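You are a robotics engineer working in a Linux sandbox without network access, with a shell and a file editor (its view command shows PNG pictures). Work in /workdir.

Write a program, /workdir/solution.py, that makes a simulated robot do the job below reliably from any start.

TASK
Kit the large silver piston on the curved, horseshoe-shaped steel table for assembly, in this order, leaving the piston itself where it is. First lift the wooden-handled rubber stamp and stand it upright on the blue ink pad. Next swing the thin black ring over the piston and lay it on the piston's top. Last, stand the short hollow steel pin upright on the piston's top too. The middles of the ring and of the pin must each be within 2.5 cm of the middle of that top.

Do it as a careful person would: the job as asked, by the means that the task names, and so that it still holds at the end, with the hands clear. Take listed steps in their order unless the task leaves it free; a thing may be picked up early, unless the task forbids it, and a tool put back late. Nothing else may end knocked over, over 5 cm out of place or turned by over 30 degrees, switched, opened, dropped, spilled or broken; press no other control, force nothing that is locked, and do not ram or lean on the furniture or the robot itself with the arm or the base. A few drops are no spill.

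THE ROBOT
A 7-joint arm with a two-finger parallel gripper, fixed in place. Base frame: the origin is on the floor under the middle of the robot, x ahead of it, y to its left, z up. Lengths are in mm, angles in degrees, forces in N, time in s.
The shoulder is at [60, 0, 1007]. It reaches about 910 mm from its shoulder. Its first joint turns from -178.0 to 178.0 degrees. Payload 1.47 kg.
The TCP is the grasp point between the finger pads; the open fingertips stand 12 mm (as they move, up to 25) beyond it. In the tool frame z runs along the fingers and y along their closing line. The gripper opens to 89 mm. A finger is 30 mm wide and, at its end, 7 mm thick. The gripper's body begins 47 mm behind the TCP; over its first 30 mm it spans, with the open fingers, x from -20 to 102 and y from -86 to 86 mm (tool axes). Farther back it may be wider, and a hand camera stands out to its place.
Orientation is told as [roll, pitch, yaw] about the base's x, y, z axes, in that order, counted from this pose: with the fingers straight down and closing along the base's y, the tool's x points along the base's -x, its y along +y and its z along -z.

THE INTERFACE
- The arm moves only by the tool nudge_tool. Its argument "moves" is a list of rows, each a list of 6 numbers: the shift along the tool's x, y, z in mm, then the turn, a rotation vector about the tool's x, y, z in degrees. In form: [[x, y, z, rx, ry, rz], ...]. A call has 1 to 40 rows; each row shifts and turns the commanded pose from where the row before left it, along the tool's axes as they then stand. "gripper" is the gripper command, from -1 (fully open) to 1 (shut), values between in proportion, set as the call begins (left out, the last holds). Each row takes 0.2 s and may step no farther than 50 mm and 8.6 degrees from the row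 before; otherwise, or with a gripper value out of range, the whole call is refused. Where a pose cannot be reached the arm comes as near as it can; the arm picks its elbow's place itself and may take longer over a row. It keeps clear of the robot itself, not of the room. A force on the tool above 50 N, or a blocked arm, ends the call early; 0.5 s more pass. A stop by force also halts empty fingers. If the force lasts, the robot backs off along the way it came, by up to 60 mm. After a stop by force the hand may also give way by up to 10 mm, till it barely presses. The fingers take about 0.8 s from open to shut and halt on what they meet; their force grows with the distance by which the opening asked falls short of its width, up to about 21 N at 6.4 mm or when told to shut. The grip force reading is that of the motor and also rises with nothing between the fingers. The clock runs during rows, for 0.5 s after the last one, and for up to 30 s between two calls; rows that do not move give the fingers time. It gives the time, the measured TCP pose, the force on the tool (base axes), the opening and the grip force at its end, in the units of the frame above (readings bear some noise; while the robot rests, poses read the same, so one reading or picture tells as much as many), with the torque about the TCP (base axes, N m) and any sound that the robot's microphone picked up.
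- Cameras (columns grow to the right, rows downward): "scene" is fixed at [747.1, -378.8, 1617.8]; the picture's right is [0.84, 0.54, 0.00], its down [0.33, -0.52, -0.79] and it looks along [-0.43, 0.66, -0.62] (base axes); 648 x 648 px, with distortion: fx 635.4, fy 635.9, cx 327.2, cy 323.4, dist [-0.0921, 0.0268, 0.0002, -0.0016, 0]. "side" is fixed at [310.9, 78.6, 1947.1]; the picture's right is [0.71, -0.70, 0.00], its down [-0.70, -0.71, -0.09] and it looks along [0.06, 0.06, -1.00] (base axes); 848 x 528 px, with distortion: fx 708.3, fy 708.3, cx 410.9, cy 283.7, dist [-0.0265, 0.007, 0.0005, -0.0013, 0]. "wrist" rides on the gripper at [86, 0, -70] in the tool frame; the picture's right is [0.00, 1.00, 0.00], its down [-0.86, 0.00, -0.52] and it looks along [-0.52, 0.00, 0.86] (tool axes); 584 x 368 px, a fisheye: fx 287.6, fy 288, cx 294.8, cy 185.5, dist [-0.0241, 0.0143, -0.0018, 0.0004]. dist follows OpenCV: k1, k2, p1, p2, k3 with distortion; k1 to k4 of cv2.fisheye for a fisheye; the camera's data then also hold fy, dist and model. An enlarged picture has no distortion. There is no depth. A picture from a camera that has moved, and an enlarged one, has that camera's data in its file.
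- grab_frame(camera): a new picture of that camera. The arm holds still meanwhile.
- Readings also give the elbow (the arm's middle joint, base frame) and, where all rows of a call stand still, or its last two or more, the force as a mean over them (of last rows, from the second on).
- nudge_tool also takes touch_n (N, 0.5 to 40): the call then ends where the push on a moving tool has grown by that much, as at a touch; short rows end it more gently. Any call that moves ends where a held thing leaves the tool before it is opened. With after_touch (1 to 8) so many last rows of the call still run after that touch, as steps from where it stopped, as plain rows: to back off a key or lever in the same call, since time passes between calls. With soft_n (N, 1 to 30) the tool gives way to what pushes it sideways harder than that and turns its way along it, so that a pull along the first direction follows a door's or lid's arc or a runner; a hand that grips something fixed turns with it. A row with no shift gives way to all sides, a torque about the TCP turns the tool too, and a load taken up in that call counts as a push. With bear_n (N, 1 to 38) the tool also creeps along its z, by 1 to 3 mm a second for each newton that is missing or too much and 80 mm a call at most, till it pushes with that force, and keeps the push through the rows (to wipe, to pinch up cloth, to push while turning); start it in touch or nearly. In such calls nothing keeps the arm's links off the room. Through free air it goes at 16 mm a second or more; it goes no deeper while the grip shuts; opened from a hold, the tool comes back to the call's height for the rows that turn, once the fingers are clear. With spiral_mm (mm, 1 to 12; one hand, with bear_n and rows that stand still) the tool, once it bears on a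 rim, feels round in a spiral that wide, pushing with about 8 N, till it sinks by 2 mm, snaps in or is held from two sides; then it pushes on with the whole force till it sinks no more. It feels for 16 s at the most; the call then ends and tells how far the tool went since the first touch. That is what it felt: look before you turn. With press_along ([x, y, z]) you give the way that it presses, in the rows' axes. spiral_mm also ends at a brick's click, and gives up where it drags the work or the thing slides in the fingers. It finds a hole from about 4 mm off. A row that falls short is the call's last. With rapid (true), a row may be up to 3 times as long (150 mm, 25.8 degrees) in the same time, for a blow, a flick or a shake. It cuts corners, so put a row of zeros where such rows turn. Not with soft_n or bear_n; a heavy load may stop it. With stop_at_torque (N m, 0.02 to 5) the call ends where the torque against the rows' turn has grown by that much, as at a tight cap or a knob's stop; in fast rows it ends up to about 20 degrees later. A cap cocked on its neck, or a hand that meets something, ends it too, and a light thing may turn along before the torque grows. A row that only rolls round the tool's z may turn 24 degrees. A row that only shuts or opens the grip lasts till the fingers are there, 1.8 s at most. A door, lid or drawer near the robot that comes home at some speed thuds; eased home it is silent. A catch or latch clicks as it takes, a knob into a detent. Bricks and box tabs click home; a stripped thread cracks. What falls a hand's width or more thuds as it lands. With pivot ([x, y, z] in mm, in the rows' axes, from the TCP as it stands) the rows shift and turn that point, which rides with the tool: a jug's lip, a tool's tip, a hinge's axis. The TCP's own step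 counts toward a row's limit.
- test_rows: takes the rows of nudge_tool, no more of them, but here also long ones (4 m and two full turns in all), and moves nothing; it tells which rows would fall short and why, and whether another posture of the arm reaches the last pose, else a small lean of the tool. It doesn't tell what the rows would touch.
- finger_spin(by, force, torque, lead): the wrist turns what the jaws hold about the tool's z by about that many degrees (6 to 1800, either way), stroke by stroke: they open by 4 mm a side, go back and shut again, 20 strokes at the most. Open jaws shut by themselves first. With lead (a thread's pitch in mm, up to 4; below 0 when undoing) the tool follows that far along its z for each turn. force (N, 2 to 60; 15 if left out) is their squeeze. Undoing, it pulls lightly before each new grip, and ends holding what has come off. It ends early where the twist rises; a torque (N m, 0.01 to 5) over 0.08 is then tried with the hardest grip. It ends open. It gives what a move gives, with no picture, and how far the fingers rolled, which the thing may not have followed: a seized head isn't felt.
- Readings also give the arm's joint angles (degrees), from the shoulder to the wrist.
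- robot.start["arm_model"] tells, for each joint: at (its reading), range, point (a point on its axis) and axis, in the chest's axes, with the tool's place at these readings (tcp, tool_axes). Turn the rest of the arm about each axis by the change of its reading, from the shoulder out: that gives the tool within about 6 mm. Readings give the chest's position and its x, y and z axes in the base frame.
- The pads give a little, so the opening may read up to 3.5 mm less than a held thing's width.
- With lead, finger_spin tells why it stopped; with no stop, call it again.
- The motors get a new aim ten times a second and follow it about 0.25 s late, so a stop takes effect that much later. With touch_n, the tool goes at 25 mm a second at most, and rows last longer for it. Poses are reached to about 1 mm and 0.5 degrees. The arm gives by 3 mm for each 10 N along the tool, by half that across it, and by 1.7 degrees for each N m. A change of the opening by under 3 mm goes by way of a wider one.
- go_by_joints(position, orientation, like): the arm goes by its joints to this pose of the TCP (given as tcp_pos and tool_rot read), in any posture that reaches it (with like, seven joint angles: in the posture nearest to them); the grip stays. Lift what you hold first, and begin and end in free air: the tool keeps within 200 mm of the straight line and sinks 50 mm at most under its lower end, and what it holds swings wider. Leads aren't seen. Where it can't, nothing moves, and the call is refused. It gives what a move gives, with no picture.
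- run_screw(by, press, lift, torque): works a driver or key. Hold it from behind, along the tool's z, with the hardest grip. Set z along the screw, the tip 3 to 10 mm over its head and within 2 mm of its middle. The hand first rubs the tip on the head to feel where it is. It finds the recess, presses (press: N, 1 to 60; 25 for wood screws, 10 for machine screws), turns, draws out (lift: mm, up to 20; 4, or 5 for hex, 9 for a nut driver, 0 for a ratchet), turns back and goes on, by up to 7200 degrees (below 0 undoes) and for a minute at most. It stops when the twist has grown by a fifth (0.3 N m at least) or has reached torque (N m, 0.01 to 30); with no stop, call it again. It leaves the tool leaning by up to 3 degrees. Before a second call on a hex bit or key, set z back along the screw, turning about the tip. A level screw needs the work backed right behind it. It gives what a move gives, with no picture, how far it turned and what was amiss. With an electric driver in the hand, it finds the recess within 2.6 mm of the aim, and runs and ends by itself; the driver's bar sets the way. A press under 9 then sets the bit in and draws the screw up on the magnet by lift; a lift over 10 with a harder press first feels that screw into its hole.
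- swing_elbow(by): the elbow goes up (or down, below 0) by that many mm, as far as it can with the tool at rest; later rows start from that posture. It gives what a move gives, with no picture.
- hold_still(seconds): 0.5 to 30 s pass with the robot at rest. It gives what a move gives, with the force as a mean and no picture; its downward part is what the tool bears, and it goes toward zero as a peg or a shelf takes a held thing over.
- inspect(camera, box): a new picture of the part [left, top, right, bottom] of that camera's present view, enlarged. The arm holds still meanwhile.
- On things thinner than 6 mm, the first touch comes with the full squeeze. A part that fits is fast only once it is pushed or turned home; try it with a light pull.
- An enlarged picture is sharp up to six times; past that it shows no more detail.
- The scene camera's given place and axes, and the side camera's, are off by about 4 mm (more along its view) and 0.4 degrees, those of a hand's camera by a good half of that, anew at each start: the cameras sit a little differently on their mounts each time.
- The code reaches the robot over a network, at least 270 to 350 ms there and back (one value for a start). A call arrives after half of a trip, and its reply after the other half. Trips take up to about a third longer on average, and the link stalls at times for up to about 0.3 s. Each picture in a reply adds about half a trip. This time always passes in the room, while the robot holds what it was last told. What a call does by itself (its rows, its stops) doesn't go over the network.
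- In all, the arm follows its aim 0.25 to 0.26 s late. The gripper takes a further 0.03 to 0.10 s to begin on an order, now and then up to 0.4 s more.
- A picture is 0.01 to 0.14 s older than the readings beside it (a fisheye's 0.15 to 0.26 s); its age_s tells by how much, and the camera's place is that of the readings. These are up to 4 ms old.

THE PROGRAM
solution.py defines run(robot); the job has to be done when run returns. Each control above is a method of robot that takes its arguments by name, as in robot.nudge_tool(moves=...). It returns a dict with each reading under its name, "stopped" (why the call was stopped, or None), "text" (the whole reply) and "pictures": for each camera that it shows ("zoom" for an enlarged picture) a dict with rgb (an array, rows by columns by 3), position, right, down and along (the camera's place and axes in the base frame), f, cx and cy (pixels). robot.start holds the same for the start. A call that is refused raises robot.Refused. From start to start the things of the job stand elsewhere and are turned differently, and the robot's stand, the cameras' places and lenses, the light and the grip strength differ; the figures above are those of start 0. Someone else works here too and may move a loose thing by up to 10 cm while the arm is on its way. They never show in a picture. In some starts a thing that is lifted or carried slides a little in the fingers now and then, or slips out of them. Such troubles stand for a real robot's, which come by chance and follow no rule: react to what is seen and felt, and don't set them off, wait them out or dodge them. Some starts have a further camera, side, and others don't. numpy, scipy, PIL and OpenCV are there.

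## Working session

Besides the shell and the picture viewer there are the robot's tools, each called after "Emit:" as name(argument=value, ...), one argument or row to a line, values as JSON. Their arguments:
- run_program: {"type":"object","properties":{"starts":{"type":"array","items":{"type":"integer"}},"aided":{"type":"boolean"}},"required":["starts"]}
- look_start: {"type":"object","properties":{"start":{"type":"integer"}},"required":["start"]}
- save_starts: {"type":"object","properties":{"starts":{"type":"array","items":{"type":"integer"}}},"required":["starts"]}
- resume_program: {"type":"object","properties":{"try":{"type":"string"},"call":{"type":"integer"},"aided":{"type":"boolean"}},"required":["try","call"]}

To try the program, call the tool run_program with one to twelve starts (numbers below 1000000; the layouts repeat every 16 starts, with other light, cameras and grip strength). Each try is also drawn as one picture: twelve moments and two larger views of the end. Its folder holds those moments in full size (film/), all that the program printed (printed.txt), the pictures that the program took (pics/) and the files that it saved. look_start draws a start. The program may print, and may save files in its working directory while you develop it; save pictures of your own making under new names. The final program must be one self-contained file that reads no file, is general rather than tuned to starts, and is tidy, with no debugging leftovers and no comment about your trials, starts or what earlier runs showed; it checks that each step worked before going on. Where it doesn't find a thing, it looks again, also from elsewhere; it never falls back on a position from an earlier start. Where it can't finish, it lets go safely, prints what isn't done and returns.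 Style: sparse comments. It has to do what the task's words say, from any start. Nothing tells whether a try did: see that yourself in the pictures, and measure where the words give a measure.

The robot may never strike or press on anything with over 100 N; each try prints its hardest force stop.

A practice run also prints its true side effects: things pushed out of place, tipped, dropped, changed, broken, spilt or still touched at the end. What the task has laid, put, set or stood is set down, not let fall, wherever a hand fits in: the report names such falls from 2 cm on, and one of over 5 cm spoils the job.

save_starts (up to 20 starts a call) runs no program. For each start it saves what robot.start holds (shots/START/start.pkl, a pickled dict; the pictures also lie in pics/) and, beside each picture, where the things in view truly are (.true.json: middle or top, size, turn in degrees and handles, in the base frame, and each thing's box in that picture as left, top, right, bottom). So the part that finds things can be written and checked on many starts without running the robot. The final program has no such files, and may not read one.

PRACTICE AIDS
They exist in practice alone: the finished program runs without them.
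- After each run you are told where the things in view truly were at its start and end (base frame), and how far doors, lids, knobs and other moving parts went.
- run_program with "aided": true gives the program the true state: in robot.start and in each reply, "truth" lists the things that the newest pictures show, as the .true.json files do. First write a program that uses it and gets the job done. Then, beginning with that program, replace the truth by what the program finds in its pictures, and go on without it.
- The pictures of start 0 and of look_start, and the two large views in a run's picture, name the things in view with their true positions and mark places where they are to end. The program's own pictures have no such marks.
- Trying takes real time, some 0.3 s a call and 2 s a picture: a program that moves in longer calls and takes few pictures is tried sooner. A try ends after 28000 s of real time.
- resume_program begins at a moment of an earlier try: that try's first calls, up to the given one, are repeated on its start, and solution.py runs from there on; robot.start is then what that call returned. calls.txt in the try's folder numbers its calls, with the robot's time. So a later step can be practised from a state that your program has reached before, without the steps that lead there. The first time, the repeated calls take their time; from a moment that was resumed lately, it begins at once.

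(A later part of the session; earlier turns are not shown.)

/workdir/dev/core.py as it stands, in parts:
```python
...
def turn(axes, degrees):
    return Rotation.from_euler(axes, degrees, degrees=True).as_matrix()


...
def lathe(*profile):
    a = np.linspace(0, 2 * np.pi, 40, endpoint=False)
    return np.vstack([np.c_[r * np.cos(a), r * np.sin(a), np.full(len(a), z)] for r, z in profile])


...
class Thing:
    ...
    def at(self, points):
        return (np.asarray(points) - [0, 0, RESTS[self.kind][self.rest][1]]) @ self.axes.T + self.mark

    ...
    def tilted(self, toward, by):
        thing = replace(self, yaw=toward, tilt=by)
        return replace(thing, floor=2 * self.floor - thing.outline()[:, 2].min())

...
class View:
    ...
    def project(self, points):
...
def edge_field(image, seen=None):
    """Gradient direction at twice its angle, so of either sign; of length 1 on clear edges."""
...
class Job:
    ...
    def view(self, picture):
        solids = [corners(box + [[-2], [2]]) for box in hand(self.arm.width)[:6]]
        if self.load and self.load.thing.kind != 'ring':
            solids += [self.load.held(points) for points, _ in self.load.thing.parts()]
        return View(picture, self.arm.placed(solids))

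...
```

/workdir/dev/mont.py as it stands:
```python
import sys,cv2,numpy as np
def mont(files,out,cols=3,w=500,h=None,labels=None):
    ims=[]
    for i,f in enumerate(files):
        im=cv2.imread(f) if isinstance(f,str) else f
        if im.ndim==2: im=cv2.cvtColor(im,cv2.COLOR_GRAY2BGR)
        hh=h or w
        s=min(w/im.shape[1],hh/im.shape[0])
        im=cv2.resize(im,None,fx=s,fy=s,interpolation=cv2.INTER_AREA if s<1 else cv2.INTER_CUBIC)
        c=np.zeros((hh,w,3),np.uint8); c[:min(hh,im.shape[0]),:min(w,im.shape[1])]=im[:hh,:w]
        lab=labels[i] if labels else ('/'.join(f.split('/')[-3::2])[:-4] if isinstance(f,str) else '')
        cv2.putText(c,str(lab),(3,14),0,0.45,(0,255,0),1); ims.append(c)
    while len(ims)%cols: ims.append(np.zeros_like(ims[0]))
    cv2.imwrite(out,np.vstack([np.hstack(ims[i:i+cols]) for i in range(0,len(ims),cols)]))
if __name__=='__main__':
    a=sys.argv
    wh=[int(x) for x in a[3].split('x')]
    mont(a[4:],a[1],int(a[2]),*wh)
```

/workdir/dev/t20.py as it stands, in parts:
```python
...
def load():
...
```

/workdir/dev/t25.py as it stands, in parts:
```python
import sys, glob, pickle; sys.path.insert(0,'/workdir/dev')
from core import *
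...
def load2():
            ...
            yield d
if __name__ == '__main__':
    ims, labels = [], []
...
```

View /workdir/view/pins.png

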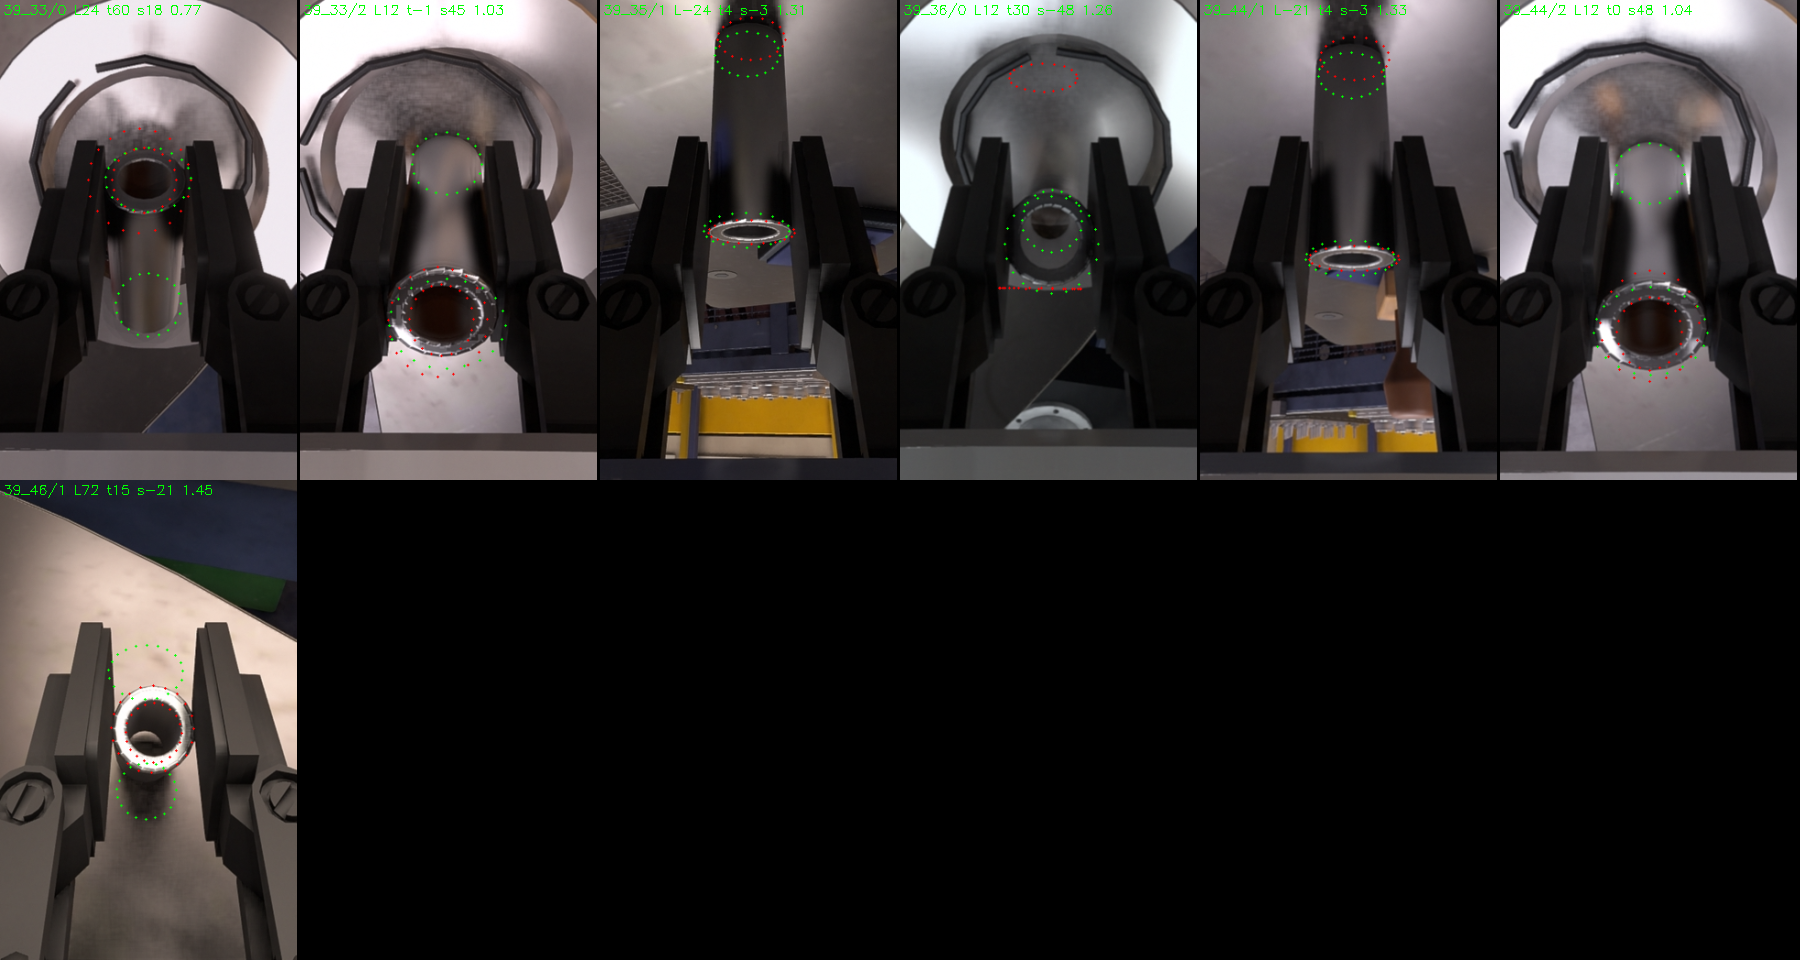

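```bash
cd /workdir && cat > dev/t26.py <<'EOF'
import sys, time; sys.path.insert(0,'/workdir/dev')
from t20 import *
from t25 import load2
def fits(view, pin, heading, R=10.6, r=6.8, c=0.2, w=1.5, bore=5.3, out=12.1, flat=0.15, pw=0, dzs=(0,), p=0):
    edges = (edge_field(view.blurred[0], view.valid > 0) * view.valid[..., None]).astype(np.float32)
    rims = lathe((R, 60), (r, 60), (R, 0), (r, 0))
    outer, inner = rims.reshape(4, -1, 3)[2:, :, :2]
    shifts = np.array(list(product(np.arange(-22, 22, 0.5), np.arange(-3, 3.1, 0.5), dzs))) @ turn('z', heading).T
    res = []
    for tilt in range(-54, 67, 3):
        guess = pin.tilted(heading, tilt)
        uv = view.project(guess.at(rims) + shifts[:, None])
        found = cv2.remap(edges, uv, None, cv2.INTER_LINEAR)
        places, found = ((pairs @ [1, 1j]).reshape(len(uv), 4, -1) for pairs in (uv, found))
        along = np.angle(np.roll(places, -1, 2) - np.roll(places, 1, 2))
        match = -(found * np.exp(-2j * along)).real - c
        eye = ((view.eye - shifts - guess.at([0, 0, 0])) @ guess.axes)[:, None]
        facing = (((eye[..., :2] - outer) * outer).sum(2) > 0) & (np.linalg.norm(outer + (eye[..., :2] - outer) * 60 / eye[..., 2:], axis=2) > out)
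        in_bore = np.linalg.norm(inner + (eye[..., :2] - inner) * 60 / eye[..., 2:], axis=2) < bore
        e = eye[:, 0] - [0, 0, 60]; el = e[:, 2] / np.linalg.norm(e, axis=1)
        scores = ((match[:, 0] + match[:, 1]) * np.clip(el / flat, 0, 1)[:, None] + w * (match[:, 2] * facing + match[:, 3] * in_bore)).mean(1)
        res.append((scores.max() - p * abs(tilt), tilt))
    return res
D = [d for d in load() if d['zview'] and d['pose'][4] > -30]
for d in D:
    d['on'] = 'T'
    if d['name'][3:] in ('44/1', '44/3', '51/3'): d['true'] *= -1
D += list(load2())
for d in D:
    if d['name'] in ('39_46/1', '39_35/1', '39_44/1'): d['true'] *= -1
if __name__ == '__main__':
  print(len(D))
  for kw in eval(sys.argv[1]):
    m = []
    for d in D:
        o = fits(d['zview'], Thing('pin', d['pose'][:2], d['floor']), d['pose'][3], **kw)
        good = max(e[0] for e in o if abs(e[1] - d['true']) <= 9); bad = max(e for e in o if abs(e[1] - d['true']) > 15)
        m.append((round(good - bad[0], 2), d['name'] + d['on'], round(d['pose'][4]), round(d['true']), bad[1]))
    m.sort()
    print(kw, 'median', np.median([x[0] for x in m]), 'neg', sum(x[0] <= 0 for x in m), '<.1', sum(x[0] < .1 for x in m), '\n  ', [' '.join(map(str, x)) for x in m[:6]], flush=True)
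EOF
cd dev; python t26.py "[dict(flat=0.3), dict(flat=0.3,dzs=(-3,0,3)), dict(flat=0.3,w=1.2)]" > /tmp/a.txt & python t26.py "[dict(flat=0.3,bore=5.8,out=11.5), dict(flat=0.3,dzs=(-3,0,3),w=2), dict(flat=0.45)]"; wait; cat /tmp/a.txt
```

```text
97
{'flat': 0.3, 'bore': 5.8, 'out': 11.5} median 0.46 neg 2 <.1 4 
   ['-0.07 39_33/2P 12 -1 45', '0.0 38_36/2P 12 0 45', '0.03 36_55/7T 45 23 -24', '0.09 39_44/2P 12 0 48', '0.11 39_36/1P 12 0 45', '0.13 36_40/5T 47 -26 3']
{'flat': 0.3, 'dzs': (-3, 0, 3), 'w': 2} median 0.56 neg 0 <.1 2 
   ['0.09 36_52/1T 66 2 -18', '0.09 39_36/1P 12 0 45', '0.12 38_36/2P 12 0 45', '0.14 36_51/8T 24 34 18', '0.17 39_33/1T 42 42 0', '0.2 39_33/2P 12 -1 45']
{'flat': 0.45} median 0.45 neg 2 <.1 3 
   ['-0.07 39_33/2P 12 -1 45', '0.0 38_36/2P 12 0 45', '0.03 36_55/7T 45 23 -24', '0.11 36_44/0T 12 25 60', '0.11 39_36/1P 12 0 45', '0.13 39_33/1T 42 42 -45']
97
{'flat': 0.3} median 0.45 neg 2 <.1 3 
   ['-0.07 39_33/2P 12 -1 45', '0.0 38_36/2P 12 0 45', '0.03 36_55/7T 45 23 -24', '0.11 36_44/0T 12 25 60', '0.11 39_36/1P 12 0 45', '0.13 39_33/1T 42 42 -45']
{'flat': 0.3, 'dzs': (-3, 0, 3)} median 0.47 neg 0 <.1 1 
   ['0.08 36_52/1T 66 2 -18', '0.12 36_55/7T 45 23 -21', '0.14 36_51/8T 24 34 18', '0.14 39_33/1T 42 42 -48', '0.15 36_44/8T 10 2 48', '0.17 36_44/0T 12 25 57']
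{'flat': 0.3, 'w': 1.2} median 0.38 neg 1 <.1 5 
   ['-0.03 39_33/2P 12 -1 45', '0.03 36_55/7T 45 23 -24', '0.04 36_44/0T 12 25 60', '0.08 38_36/2P 12 0 45', '0.08 39_33/1T 42 42 -45', '0.1 36_52/1T 66 2 -33']
```

```bash
cd /workdir; ls; ls dev; md5sum dev/core.py dev/final_v2.py solution.py; wc -l dev/core.py; cat dev/build.sh
```

```text
dev
pics
runs
shots
solution.py
start0
view
aided1.py
aided2.py
base.py
build.sh
cam.py
core.py
core_v1.py
core_v2.py
core_v3.py
core_v4.py
data.py
ds.py
emulate.py
ev1.py
ev2.py
ev3.py
ev4.py
final_v1.py
final_v2.py
footer.py
log.py
mc.py
mc0.py
mc1.py
mc2.py
mc3.py
mkres.sh
mont.py
motion0.py
resume.py
sum.sh
t1.py
t10.py
t11.py
t12.py
t13.py
t14.py
t15.py
t16.py
t17.py
t18.py
t19.py
t2.py
t20.py
t21.py
t22.py
t23.py
t24.py
t25.py
t26.py
t3.py
t4.py
t5.py
t6.py
t7.py
t8.py
t9.py
vision.py
vision_old.py
03abffce2212aeae4ec34498de70e234  dev/core.py
631f4f2482863e91ac27d4c69122260a  dev/final_v2.py
e4537b7e1ba36c551ce05e4c00a988db  solution.py
997 dev/core.py
#!/bin/bash
# build.sh [config line]
cd /workdir
if [ -n "$1" ]; then (cat dev/core.py dev/footer.py; echo "$1"; cat dev/emulate.py) > solution.py; else cat dev/core.py dev/footer.py > solution.py; fi
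python -c "import ast;ast.parse(open('solution.py').read())" && python -m pyflakes dev/core.py 2>/dev/null; true
```

```bash
cd /workdir; sed -n 1,520p dev/core.py
```

```text
"""Kits the large piston: the stamp onto the ink pad, then the ring and the pin onto the piston's top."""
from dataclasses import dataclass, replace
from itertools import product

import cv2
import numpy as np
from scipy.spatial.transform import Rotation

STEPS = (('stamp', 'pad'), ('ring', 'piston'), ('pin', 'piston'))


class Setback(Exception):
    """An attempt failed, and another may work."""


class Stuck(Exception):
    """The job cannot go on."""


# ---------------------------------------------------------------- things

def turn(axes, degrees):
    return Rotation.from_euler(axes, degrees, degrees=True).as_matrix()


def wrap(degrees, period=360):
    return (degrees + period / 2) % period - period / 2


def apart(a, b):
    return np.linalg.norm(a[:2] - b[:2])


def spread(places, distance, count):
    """The first places that do not lie close to an earlier one."""
    kept = []
    for xy in places:
        if len(kept) < count and all(apart(xy, other) > distance for other in kept):
            kept.append(xy)
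    return kept


def lathe(*profile):
    a = np.linspace(0, 2 * np.pi, 40, endpoint=False)
    return np.vstack([np.c_[r * np.cos(a), r * np.sin(a), np.full(len(a), z)] for r, z in profile])


def block(length, width, *heights):
    steps = np.linspace(-0.5, 0.5, 7)
    return np.array(list(product(length * steps, width * steps, heights)))


# Convex parts from the foot up, each with or without the thing's tint.
PARTS = {
    'piston': [(lathe((61.3, 125)), 0), (lathe((37.8, 125)), 0)],
    'pad': [(block(89, 59, 1, 12), 0), (block(79, 49, 13), 1)],
    'ring': [(lathe((36.5, 2)), 1), (lathe((33, 2)), 0)],
    'pin': [(lathe((10.3, 0), (10.3, 30), (10.3, 60)), 0), (lathe((10.3, 60)), 1), (lathe((6.6, 60)), 0)],
    'bolt': [(lathe((20, 0), (20, 16)), 0), (lathe((20, 16)), 0), (lathe((6, 16)), 0)],
    'stamp': [(block(53, 29, 4, 20), 1), (block(52, 28, 20), 1), (lathe((7, 20), (7.5, 44)), 1),
              (lathe((9, 44), (14.3, 52), (14.3, 56), (12.5, 66), (9, 70)), 1)],
}
# A lying pin shows a streak of light along its back.
LYING = {'pin': [PARTS['pin'][0], (block(2, 9, 1, 59) - [8, 0, 0], 1)], 'stamp': [PARTS['stamp'][i] for i in (0, 2, 3)]}
TINT = {'pad': 'blue', 'ring': 'dark', 'pin': 'light', 'stamp': 'wood'}
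# Ways to rest: the turn from upright, the place of a mark on the thing's axis, its height, the period of the yaw.
RESTS = {
    'piston': {'up': (np.eye(3), 125, 125, 0)},
    'pad': {'up': (np.eye(3), 13, 13, 180)},
    'ring': {'up': (np.eye(3), 2, 2, 0)},
    'bolt': {'up': (np.eye(3), 16, 16, 0)},
    'pin': {'up': (np.eye(3), 60, 60, 0), 'side': (turn('y', 90), 30, 11, 180)},
    'stamp': {'up': (np.eye(3), 56, 56, 180), 'side': (turn('zy', [90, 91]), 56, 14.5, 360),
              'end': (turn('y', 104), 56, 14.5, 360)},
}
# The least match at which a close look counts as having seen the thing.
SURE = {'piston': 0.4, 'pad': 0.45, 'ring': 0.5, 'bolt': 0.5, 'pin': 0.52, 'stamp': 0.58}
# The height and half size of the surfaces that can carry a thing.
TOPS = {'pad': (13, np.array([45, 30])), 'piston': (123, 62)}
# The width and length, and the place on the axis to grasp when upright and when lying.
GRIPS = {'stamp': (28, 70, 52, 56), 'pin': (22, 60, 42, 38)}
# Grips on the ring, by its wall or across it: the distance from its middle, the width, the opening and the cost.
RING_GRIPS = ((33, 7, 37, 0), (-33, 7, 37, 0), (0, 74, 88, 130), (33, 7, 21, 300), (-33, 7, 21, 300))


@dataclass
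class Thing:
    kind: str
    xy: np.ndarray
    floor: float
    yaw: float = 0.0
    rest: str = 'up'
    score: float = 0.0
    tilt: float = 0.0

    @property
    def mark(self):
        return np.array([*self.xy, self.floor + RESTS[self.kind][self.rest][2]])

    @property
    def axes(self):
        return turn('yz', [self.tilt, self.yaw]) @ RESTS[self.kind][self.rest][0]

    @property
    def yaws(self):
        return np.arange(0, RESTS[self.kind][self.rest][3] or 1, 15)

    @property
    def top(self):
        return self.floor + TOPS[self.kind][0]

    @property
    def sure(self):
        return self.score >= SURE[self.kind]

    def at(self, points):
        return (np.asarray(points) - [0, 0, RESTS[self.kind][self.rest][1]]) @ self.axes.T + self.mark

    def parts(self):
        return [(self.at(points), tint) for points, tint in (PARTS if self.rest == 'up' else LYING)[self.kind]]

    def outline(self):
        return np.vstack([points for points, _ in self.parts()])

    def tilted(self, toward, by):
        thing = replace(self, yaw=toward, tilt=by)
        return replace(thing, floor=2 * self.floor - thing.outline()[:, 2].min())

    def cloud(self):
        """Points that fill the room which the thing takes up."""
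        foot = np.array([*self.xy, self.floor])
        shell = self.outline() - foot
        points = np.vstack([foot + shell * [a, a, b] for a in (1, 0.4) for b in (1, 0.8, 0.6, 0.4, 0.2)])
        return points[np.unique(np.round(points / 5), axis=0, return_index=True)[1]]

    def covers(self, xy):
        offset, half = ((xy - self.xy) @ self.axes[:2, :2]), TOPS[self.kind][1]
        return np.all(np.abs(offset) < half) if self.kind == 'pad' else np.linalg.norm(offset) < half


# ---------------------------------------------------------------- vision

class View:
    def __init__(self, picture, hidden=()):
        self.cam = picture
        self.eye = np.asarray(picture['position'], float)
        self.axes = np.array([picture['right'], picture['down'], picture['along']], float)
        self.blurred = {0: np.log(np.asarray(picture['rgb'], np.float32) + 10)}
        self.grey = self.blurred[0].mean(2)
        warmth = self.blurred[0][..., 0] - self.blurred[0][..., 2]
        self.cast = float(np.median(warmth[self.grey >= min(np.log(30), np.median(self.grey))]))
        self.warmth = warmth - self.cast
        self.valid = 1 - self.cover(hidden)

    def cover(self, solids):
        mask = np.zeros(self.grey.shape, np.uint8)
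        for points in solids:
            cv2.fillConvexPoly(mask, cv2.convexHull(np.clip(self.project(points), -5000, 5000).astype(np.int32)), 1)
        return mask

    def project(self, points):
        cam = self.cam
        x, y, z = np.moveaxis((np.asarray(points) - self.eye) @ self.axes.T, -1, 0)
        k = cam.get('dist', np.zeros(5))
        r = np.hypot(x, y) + 1e-9
        if cam.get('model') == 'fisheye':
            angle = np.arctan2(r, z)
            scale = angle * np.polyval([*k[::-1], 1], angle * angle) / r
            a, b = x * scale, y * scale
        else:
            depth = np.maximum(z, r / 2)
            x, y = x / depth, y / depth
            r2 = x * x + y * y
            scale = np.polyval([k[4], k[1], k[0], 1], r2)
            a = x * scale + 2 * k[2] * x * y + k[3] * (r2 + 2 * x * x)
            b = y * scale + 2 * k[3] * x * y + k[2] * (r2 + 2 * y * y)
        return np.stack([cam['cx'] + cam['f'] * a, cam['cy'] + cam.get('fy', cam['f']) * b], -1).astype(np.float32)

    def steep(self, point, degrees):
        return self.eye[2] - point[2] > np.cos(np.radians(degrees)) * np.linalg.norm(self.eye - point)

    def shows(self, thing):
        uv = self.project(thing.outline()[None])
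        return self.steep(thing.mark, 52) and cv2.remap(self.valid, uv, None, cv2.INTER_NEAREST).mean() > 0.85

    def plan(self, centre, n, step, tint):
        """Edge directions, tint, edge strength and visibility on a level square, n steps round centre."""
        grid = np.arange(-n, n + 1) * step
        x, y = np.meshgrid(grid + centre[0], grid + centre[1])
        uv = self.project(np.dstack([x, y, np.full_like(x, centre[2])]))
        seen = cv2.erode(cv2.remap(self.valid, uv, None, cv2.INTER_NEAREST), np.ones((5, 5), np.uint8)) > 0
        if not seen.any():
            return None
        pixels = int(step * self.cam['f'] / np.linalg.norm(self.eye - centre) + 0.3)
        pixels *= pixels > 1
        if pixels not in self.blurred:
            self.blurred[pixels] = cv2.GaussianBlur(self.blurred[0], (0, 0), 0.4 * pixels)
        image = cv2.remap(self.blurred[pixels], uv, None, cv2.INTER_CUBIC, borderMode=cv2.BORDER_REPLICATE)
        if tint in ('dark', 'light'):
            kernel = np.ones((2 * int(4.5 / step) + 1,) * 2, np.uint8)
            hat = cv2.MORPH_BLACKHAT if tint == 'dark' else cv2.MORPH_TOPHAT
            colour = cv2.morphologyEx(image.mean(2), hat, kernel) - 0.05
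        else:
            colour = (image[..., 0] - image[..., 2] - self.cast) * (1 if tint == 'wood' else -1) - 0.15
        edges = edge_field(image, seen)
        plan = np.dstack([edges, np.clip(colour / 0.25, 0, 1), np.linalg.norm(edges, axis=2), seen])
        return (plan * seen[..., None]).astype(np.float32)


def edge_field(image, seen=None):
    """Gradient direction at twice its angle, so of either sign; of length 1 on clear edges."""
    image = cv2.GaussianBlur(image, (0, 0), 0.8)
    gx = np.atleast_3d(cv2.Sobel(image, cv2.CV_32F, 1, 0, scale=1 / 8))
    gy = np.atleast_3d(cv2.Sobel(image, cv2.CV_32F, 0, 1, scale=1 / 8))
    xx, yy, xy = (gx * gx).mean(2), (gy * gy).mean(2), (gx * gy).mean(2)
    noise = 0.25 ** 2 if seen is None else max(0.012 ** 2, 6 * np.percentile((xx + yy)[seen], 25))
    return np.dstack([xx - yy, 2 * xy]) / (xx + yy + noise)[..., None]


def sketch(thing, eye, step, alone):
    """The template of a thing as seen from eye, on the level plane through its mark; if alone, with a calm surround."""
    mark, shapes = thing.mark, []
    for points, tint in thing.parts():
        points = eye + (points - eye) * (eye[2] - mark[2]) / np.maximum(eye[2] - points[:, 2:], 5)
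        shapes.append(((points[:, :2] - mark[:2]) / step, tint))
    near, far = int(2 + 3 / step), int(3 + 10 / step)
    n = int(max(np.abs(points).max() for points, _ in shapes)) + far + 2
    image, colour = np.zeros((2, 6 * n + 3, 6 * n + 3), np.float32)
    for level, (points, tint) in enumerate(shapes):
        outline = cv2.convexHull(np.round(((points + n) * 3 + 1) * 16).astype(np.int32))
        cv2.fillConvexPoly(image, outline, level + 1, shift=4)
        cv2.fillConvexPoly(colour, outline, tint, shift=4)
    image, colour = (cv2.resize(a, (2 * n + 1,) * 2, interpolation=cv2.INTER_AREA) for a in (image, colour))
    edges = edge_field(image)
    edges /= np.linalg.norm(edges, axis=2).sum()
    away = cv2.distanceTransform(((colour if thing.kind == 'ring' else image) == 0).astype(np.uint8), cv2.DIST_L2, 3)
    halo = (away > near) & (away <= far)
    halo = alone * halo / halo.sum()
    share = 1
    if colour.any():
        colour, share = 0.4 * (colour / colour.sum() - halo), 0.6
    return np.dstack([share * edges, colour, -0.6 * share * halo, np.linalg.norm(edges, axis=2)]).astype(np.float32)


def fit(views, thing, reach, step, twists):
    """The best match of the thing in the views, within reach of where it is thought to be."""
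    turned = [replace(thing, yaw=thing.yaw + twist) for twist in (twists if len(thing.yaws) > 1 else [0])]
    m = int(reach / step)
    total = np.zeros((len(turned), 2 * m + 1, 2 * m + 1), np.float32)
    for view in views:
        if not view.steep(thing.mark, 70):
            continue
        templates = [sketch(t, view.eye, step, reach > 15) for t in turned]
        n = max(len(template) for template in templates) // 2
        plan = view.plan(thing.mark, m + n, step, TINT.get(thing.kind))
        for k, template in enumerate(templates if plan is not None else []):
            part = slice(n - len(template) // 2, len(plan) - n + len(template) // 2)
            match, sight = (cv2.matchTemplate(plan[part, part, c].copy(), template[..., c].copy(), cv2.TM_CCORR)
                            for c in (slice(4), 4))
            scores = np.maximum(match, 0) / np.maximum(sight, 0.6)
            total[k] += (cv2.dilate(scores, np.ones((5, 5), np.uint8)) if len(views) > 1 else scores) ** 2
    k, row, col = np.unravel_index(total.argmax(), total.shape)
    return replace(turned[k], xy=thing.xy + (np.array([col, row]) - m) * step, score=float(np.sqrt(total[k, row, col])))


def refine(view, thing):
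    rough = fit([view], thing, 15, 1.2, range(-12, 13, 6))
    return fit([view], rough, 4, 0.6, (-3, 0, 3))


def by_score(things):
    return sorted(things, key=lambda thing: -thing.score)


def best(things):
    return by_score(things)[0]


def fit_rims(view, pin, heading):
    """The pin, tilted and shifted so that its four rims lie on the picture's edges wherever they can be seen."""
    edges = (edge_field(view.blurred[0], view.valid > 0) * view.valid[..., None]).astype(np.float32)
    rims = lathe((10.6, 60), (6.8, 60), (10.6, 0), (6.8, 0))
    outer, inner = rims.reshape(4, -1, 3)[2:, :, :2]
    shifts = np.array(list(product(np.arange(-22, 22, 0.5), np.arange(-3, 3.1, 0.5), [0]))) @ turn('z', heading).T
    fits = []
    for tilt in range(-48, 55, 3):
        guess = pin.tilted(heading, tilt)
        uv = view.project(guess.at(rims) + shifts[:, None])
        found = cv2.remap(edges, uv, None, cv2.INTER_LINEAR)
        places, found = ((pairs @ [1, 1j]).reshape(len(uv), 4, -1) for pairs in (uv, found))
        along = np.angle(np.roll(places, -1, 2) - np.roll(places, 1, 2))
        match = -(found * np.exp(-2j * along)).real - 0.2
        eye = ((view.eye - shifts - guess.at([0, 0, 0])) @ guess.axes)[:, None]
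        facing = ((eye[..., :2] - outer) * outer).sum(2) > 0
        in_bore = np.linalg.norm(inner + (eye[..., :2] - inner) * 60 / eye[..., 2:], axis=2) < 6.3
        scores = (match[:, 0] + match[:, 1] + 1.5 * (match[:, 2] * facing + match[:, 3] * in_bore)).mean(1)
        fits.append(replace(guess, xy=pin.xy + shifts[scores.argmax(), :2], score=scores.max()))
    return best(fits)


def black_all_round(view, ring):
    """Tells the ring from the chamfer of the piston's recess, which is as wide but only dark in parts."""
    points = ring.at(lathe(*[(r, 2) for r in range(28, 44)])).reshape(16, -1, 3)
    grey = cv2.remap(view.grey, view.project(points), None, cv2.INTER_LINEAR)
    return np.percentile(np.minimum(grey[0], grey[-1]) - grey[3:-3].min(0), 28) > 0.58


# ---------------------------------------------------------------- arm

DOWN = np.diag([-1.0, 1.0, -1.0])
OPEN = 88.9


def tip(width):
    """How far the fingertips stand beyond the grasp point."""
    return np.sqrt(55 ** 2 - (35.5 - (OPEN - min(width, OPEN)) / 2) ** 2) - 30


def hand(width):
    """Boxes (low and high corner) round the fingers, then round the body and the camera, in tool axes."""
    a, t = width / 2, tip(width)
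    finger = np.array([[[-15, a, t - 14], [15, a + 8, t]], [[-15, a, t - 40], [15, a + 18, t - 14]],
                       [[-18, a - 8, -80], [18, a + 43, t - 40]]])
    body = [[[-22, -50, -150], [110, 50, -47]], [[-65, -50, -280], [50, 50, -82]]]
    return np.concatenate([finger, np.sort(finger * [1, -1, 1], axis=1), body])


def loose(width):
    return min(OPEN, width + 30)


def corners(box):
    return np.array(list(product(*np.transpose(box))))


def frame(pose):
    """The tool's axes in a pose: x, y, z, the heading of the camera's side and the fingers' lean toward it."""
    return turn('yz', [pose[4], pose[3] + 180]) @ DOWN


def on_floor(xy, floor, heading, lean, opening):
    """The pose with the open fingertips on the floor and the lowest part of the pads beside xy."""
    pose = np.array([0, 0, 0, heading, lean], float)
    axes, side, reach = frame(pose), -np.sign(lean), tip(opening)
    pose[:3] = *xy - axes[:2] @ [8 * side, 0, reach - 6], floor - axes[2] @ [15 * side, 0, reach]
    return pose


def raised(pose, by):
    return pose + [0, 0, by, 0, 0]


def line(start, goal, step):
    n = max(1, np.linalg.norm((goal - start)[:3]) / step, np.linalg.norm((goal - start)[3:]) / np.clip(step / 3, 3, 8))
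    return list(np.linspace(start, goal, int(np.ceil(n)) + 1)[1:])


def clearance(pose, boxes, points):
    local = ((points - pose[:3]) @ frame(pose))[:, None]
    outside = np.maximum(np.maximum(boxes[:, 0] - local, local - boxes[:, 1]), 0)
    return np.sqrt((outside ** 2).sum(2).min(initial=1e6))


class Arm:
    def __init__(self, robot):
        self.robot = robot
        self.model = {key: np.array(value, float) for key, value in robot.start['arm_model'].items()}
        self.chest = np.array(robot.start['chest axes']).T, np.array(robot.start['chest position'])
        self.shoulder = self.chest[0] @ self.model['point'][1] + self.chest[1]
        self.note(robot.start)

    def note(self, reply):
        self.axes = turn('xyz', reply['tool_rot']) @ DOWN
        self.width, self.joints = reply['grip_width'], np.array(reply['joint angles'])
        outward = self.bearing(reply['tcp_pos'])
        heading, lean = np.degrees([np.arctan2(self.axes[1, 0], self.axes[0, 0]), np.arcsin(self.axes[2, 0])])
        self.pose = np.array([*reply['tcp_pos'], outward + wrap(heading - outward), lean])
        return reply

    def placed(self, solids):
        return [points @ self.axes.T + self.pose[:3] for points in solids]

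    def bearing(self, xy):
        return np.degrees(np.arctan2(xy[1] - self.shoulder[1], xy[0] - self.shoulder[0]))

    def chain(self, joints):
        """The joints' points and axes, and the tool's place and axes, at these joint angles."""
        model, (rotation, shift) = self.model, self.chest
        turns = Rotation.from_rotvec(model['axis'] * np.radians(joints - model['at'])[:, None]).as_matrix()
        points, axes = [], []
        for point, axis, turned in zip(model['point'], model['axis'], turns):
            points.append(rotation @ point + shift)
            axes.append(rotation @ axis)
            rotation, shift = rotation @ turned, shift + rotation @ (point - turned @ point)
        return np.array(points), np.array(axes), rotation @ model['tcp'] + shift, rotation @ model['tool_axes'].T

    def towards(self, joints, pose, free=1):
        """The joint angles after one least step toward the pose, and how far off they were."""
        points, axes, place, tool = self.chain(joints)
        error = np.r_[pose[:3] - place, 200 * Rotation.from_matrix(frame(pose) @ tool.T).as_rotvec()]
        jacobian = np.c_[np.cross(axes, place - points), 200 * axes].T * free
        change = np.degrees(jacobian.T @ np.linalg.solve(jacobian @ jacobian.T + 100 * np.eye(6), error))
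        return joints + change / max(1, np.abs(change).max() / 25), np.linalg.norm(error)

    def spare(self, joints):
        """The degrees left before an end stop, a straight elbow or wrist, or an upper arm that leans far back."""
        low, high = self.model['range'].T
        ends = np.minimum(joints - low, high - joints) - [4, 4, 4, 4, 4, 4, 18]
        return min(*ends, joints[1] + 43, joints[3] - 42, abs(joints[5]) - 11)

    def posture(self, pose):
        """Joint angles for the pose with the elbow on top, or None if it cannot be reached with some to spare."""
        outward = self.bearing(pose)
        joints = np.array([outward, -20, 0, 100, 0, 100, outward - pose[3]])
        for _ in range(30):
            joints, error = self.towards(joints, pose, [1, 1, 0, 1, 1, 1, 1])
            if error < 0.5:
                return joints if self.spare(joints) > 4 else None
        return None

    def manages(self, poses, joints=None):
        """Whether the joints can take the tool through the poses, from these angles or from where they are."""
        joints = self.joints if joints is None else joints
        least = min(0, self.spare(joints) - 1)
        for pose in poses:
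            for _ in range(3):
                joints, error = self.towards(joints, pose)
            if error > 3 or self.spare(joints) < least:
                return False
        return True

    def follow(self, poses, **options):
        """Goes through the poses; tells whether a touch ended that."""
        for first in range(0, len(poses), 40):
            rows, place, axes = [], self.pose[:3], self.axes
            for pose in poses[first:first + 40]:
                rotation = Rotation.from_matrix(axes.T @ frame(pose)).as_rotvec(degrees=True)
                rows.append(np.r_[axes.T @ (pose[:3] - place), rotation].tolist())
                place, axes = pose[:3], frame(pose)
            reply = self.note(self.robot.nudge_tool(moves=rows, **options))
            if reply['stopped'] and 'as much as was asked' in reply['stopped']:
                return True
            if reply['stopped'] or np.linalg.norm(self.pose[:3] - place) > 12:
                raise Setback(reply['stopped'] or 'the arm fell short')
        return False

    def move(self, goal, step, **options):
        return self.follow(line(self.pose, goal, step), **options)

    def fly(self, goal):
        """Goes by the joints, so that the elbow ends on top; does nothing if that is out of reach or hardly a move."""
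        joints = self.posture(goal)
        if joints is None or (np.linalg.norm((goal - self.pose)[:3]) < 25 and np.abs(joints - self.joints).max() < 15):
            return
        orientation = Rotation.from_matrix(frame(goal) @ DOWN).as_euler('xyz', degrees=True)
        try:
            reply = self.note(self.robot.go_by_joints(position=goal[:3].tolist(), orientation=orientation.tolist(),
                                                      like=joints.tolist()))
        except self.robot.Refused:
            return self.move(goal, 35)
        if reply['stopped']:
            raise Setback(reply['stopped'])

    def grip(self, width):
        if abs(width - self.width) > 1:
            self.note(self.robot.nudge_tool(moves=[[0] * 6] * 4, gripper=float(1 - 2 * width / OPEN)))


# ---------------------------------------------------------------- job

# Heights over the table: of a carried thing, of the hand as it aims, and of the hand on its way.
LIFT, NEAR, CRUISE = 15, 112, 285
# By load: the gap to keep from other things, and the further height in case it slides down in the fingers.
MARGINS = {None: (15, 0), 'ring': (15, 0), 'stamp': (25, 0), 'pin': (25, 12)}
# How far a carry runs on until the loss of its load has stopped it.
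OVERRUN = 70


@dataclass
class Hold:
    """A pose of the hand on a thing, and the turn about the closing line that would stand the thing up."""
    thing: Thing
    pose: np.ndarray
    width: float
    opening: float
    swing: float = 0.0
    cost: float = 0.0

    @property
    def above(self):
        return np.r_[self.pose[:2], self.thing.floor + NEAR, self.pose[3:]]

    @property
    def depth(self):
        """How far the hand has to rise to be clear of the thing."""
        return 22 if self.thing.kind == 'ring' else 48

    def held(self, points):
        """Points of the resting thing in tool axes."""
        return (points - self.pose[:3]) @ frame(self.pose)


class Job:
    def __init__(self, robot):
        self.robot = robot
        self.arm = Arm(robot)
        self.things, self.places = {}, []
        self.table = self.load = None
        self.views = [View(picture) for picture in robot.start['pictures'].values()]
        self.set_down, self.done = set(), set()
        self.setbacks = 0

    # ---- looking

    def view(self, picture):
        solids = [corners(box + [[-2], [2]]) for box in hand(self.arm.width)[:6]]
        if self.load and self.load.thing.kind != 'ring':
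            solids += [self.load.held(points) for points, _ in self.load.thing.parts()]
        return View(picture, self.arm.placed(solids))
```

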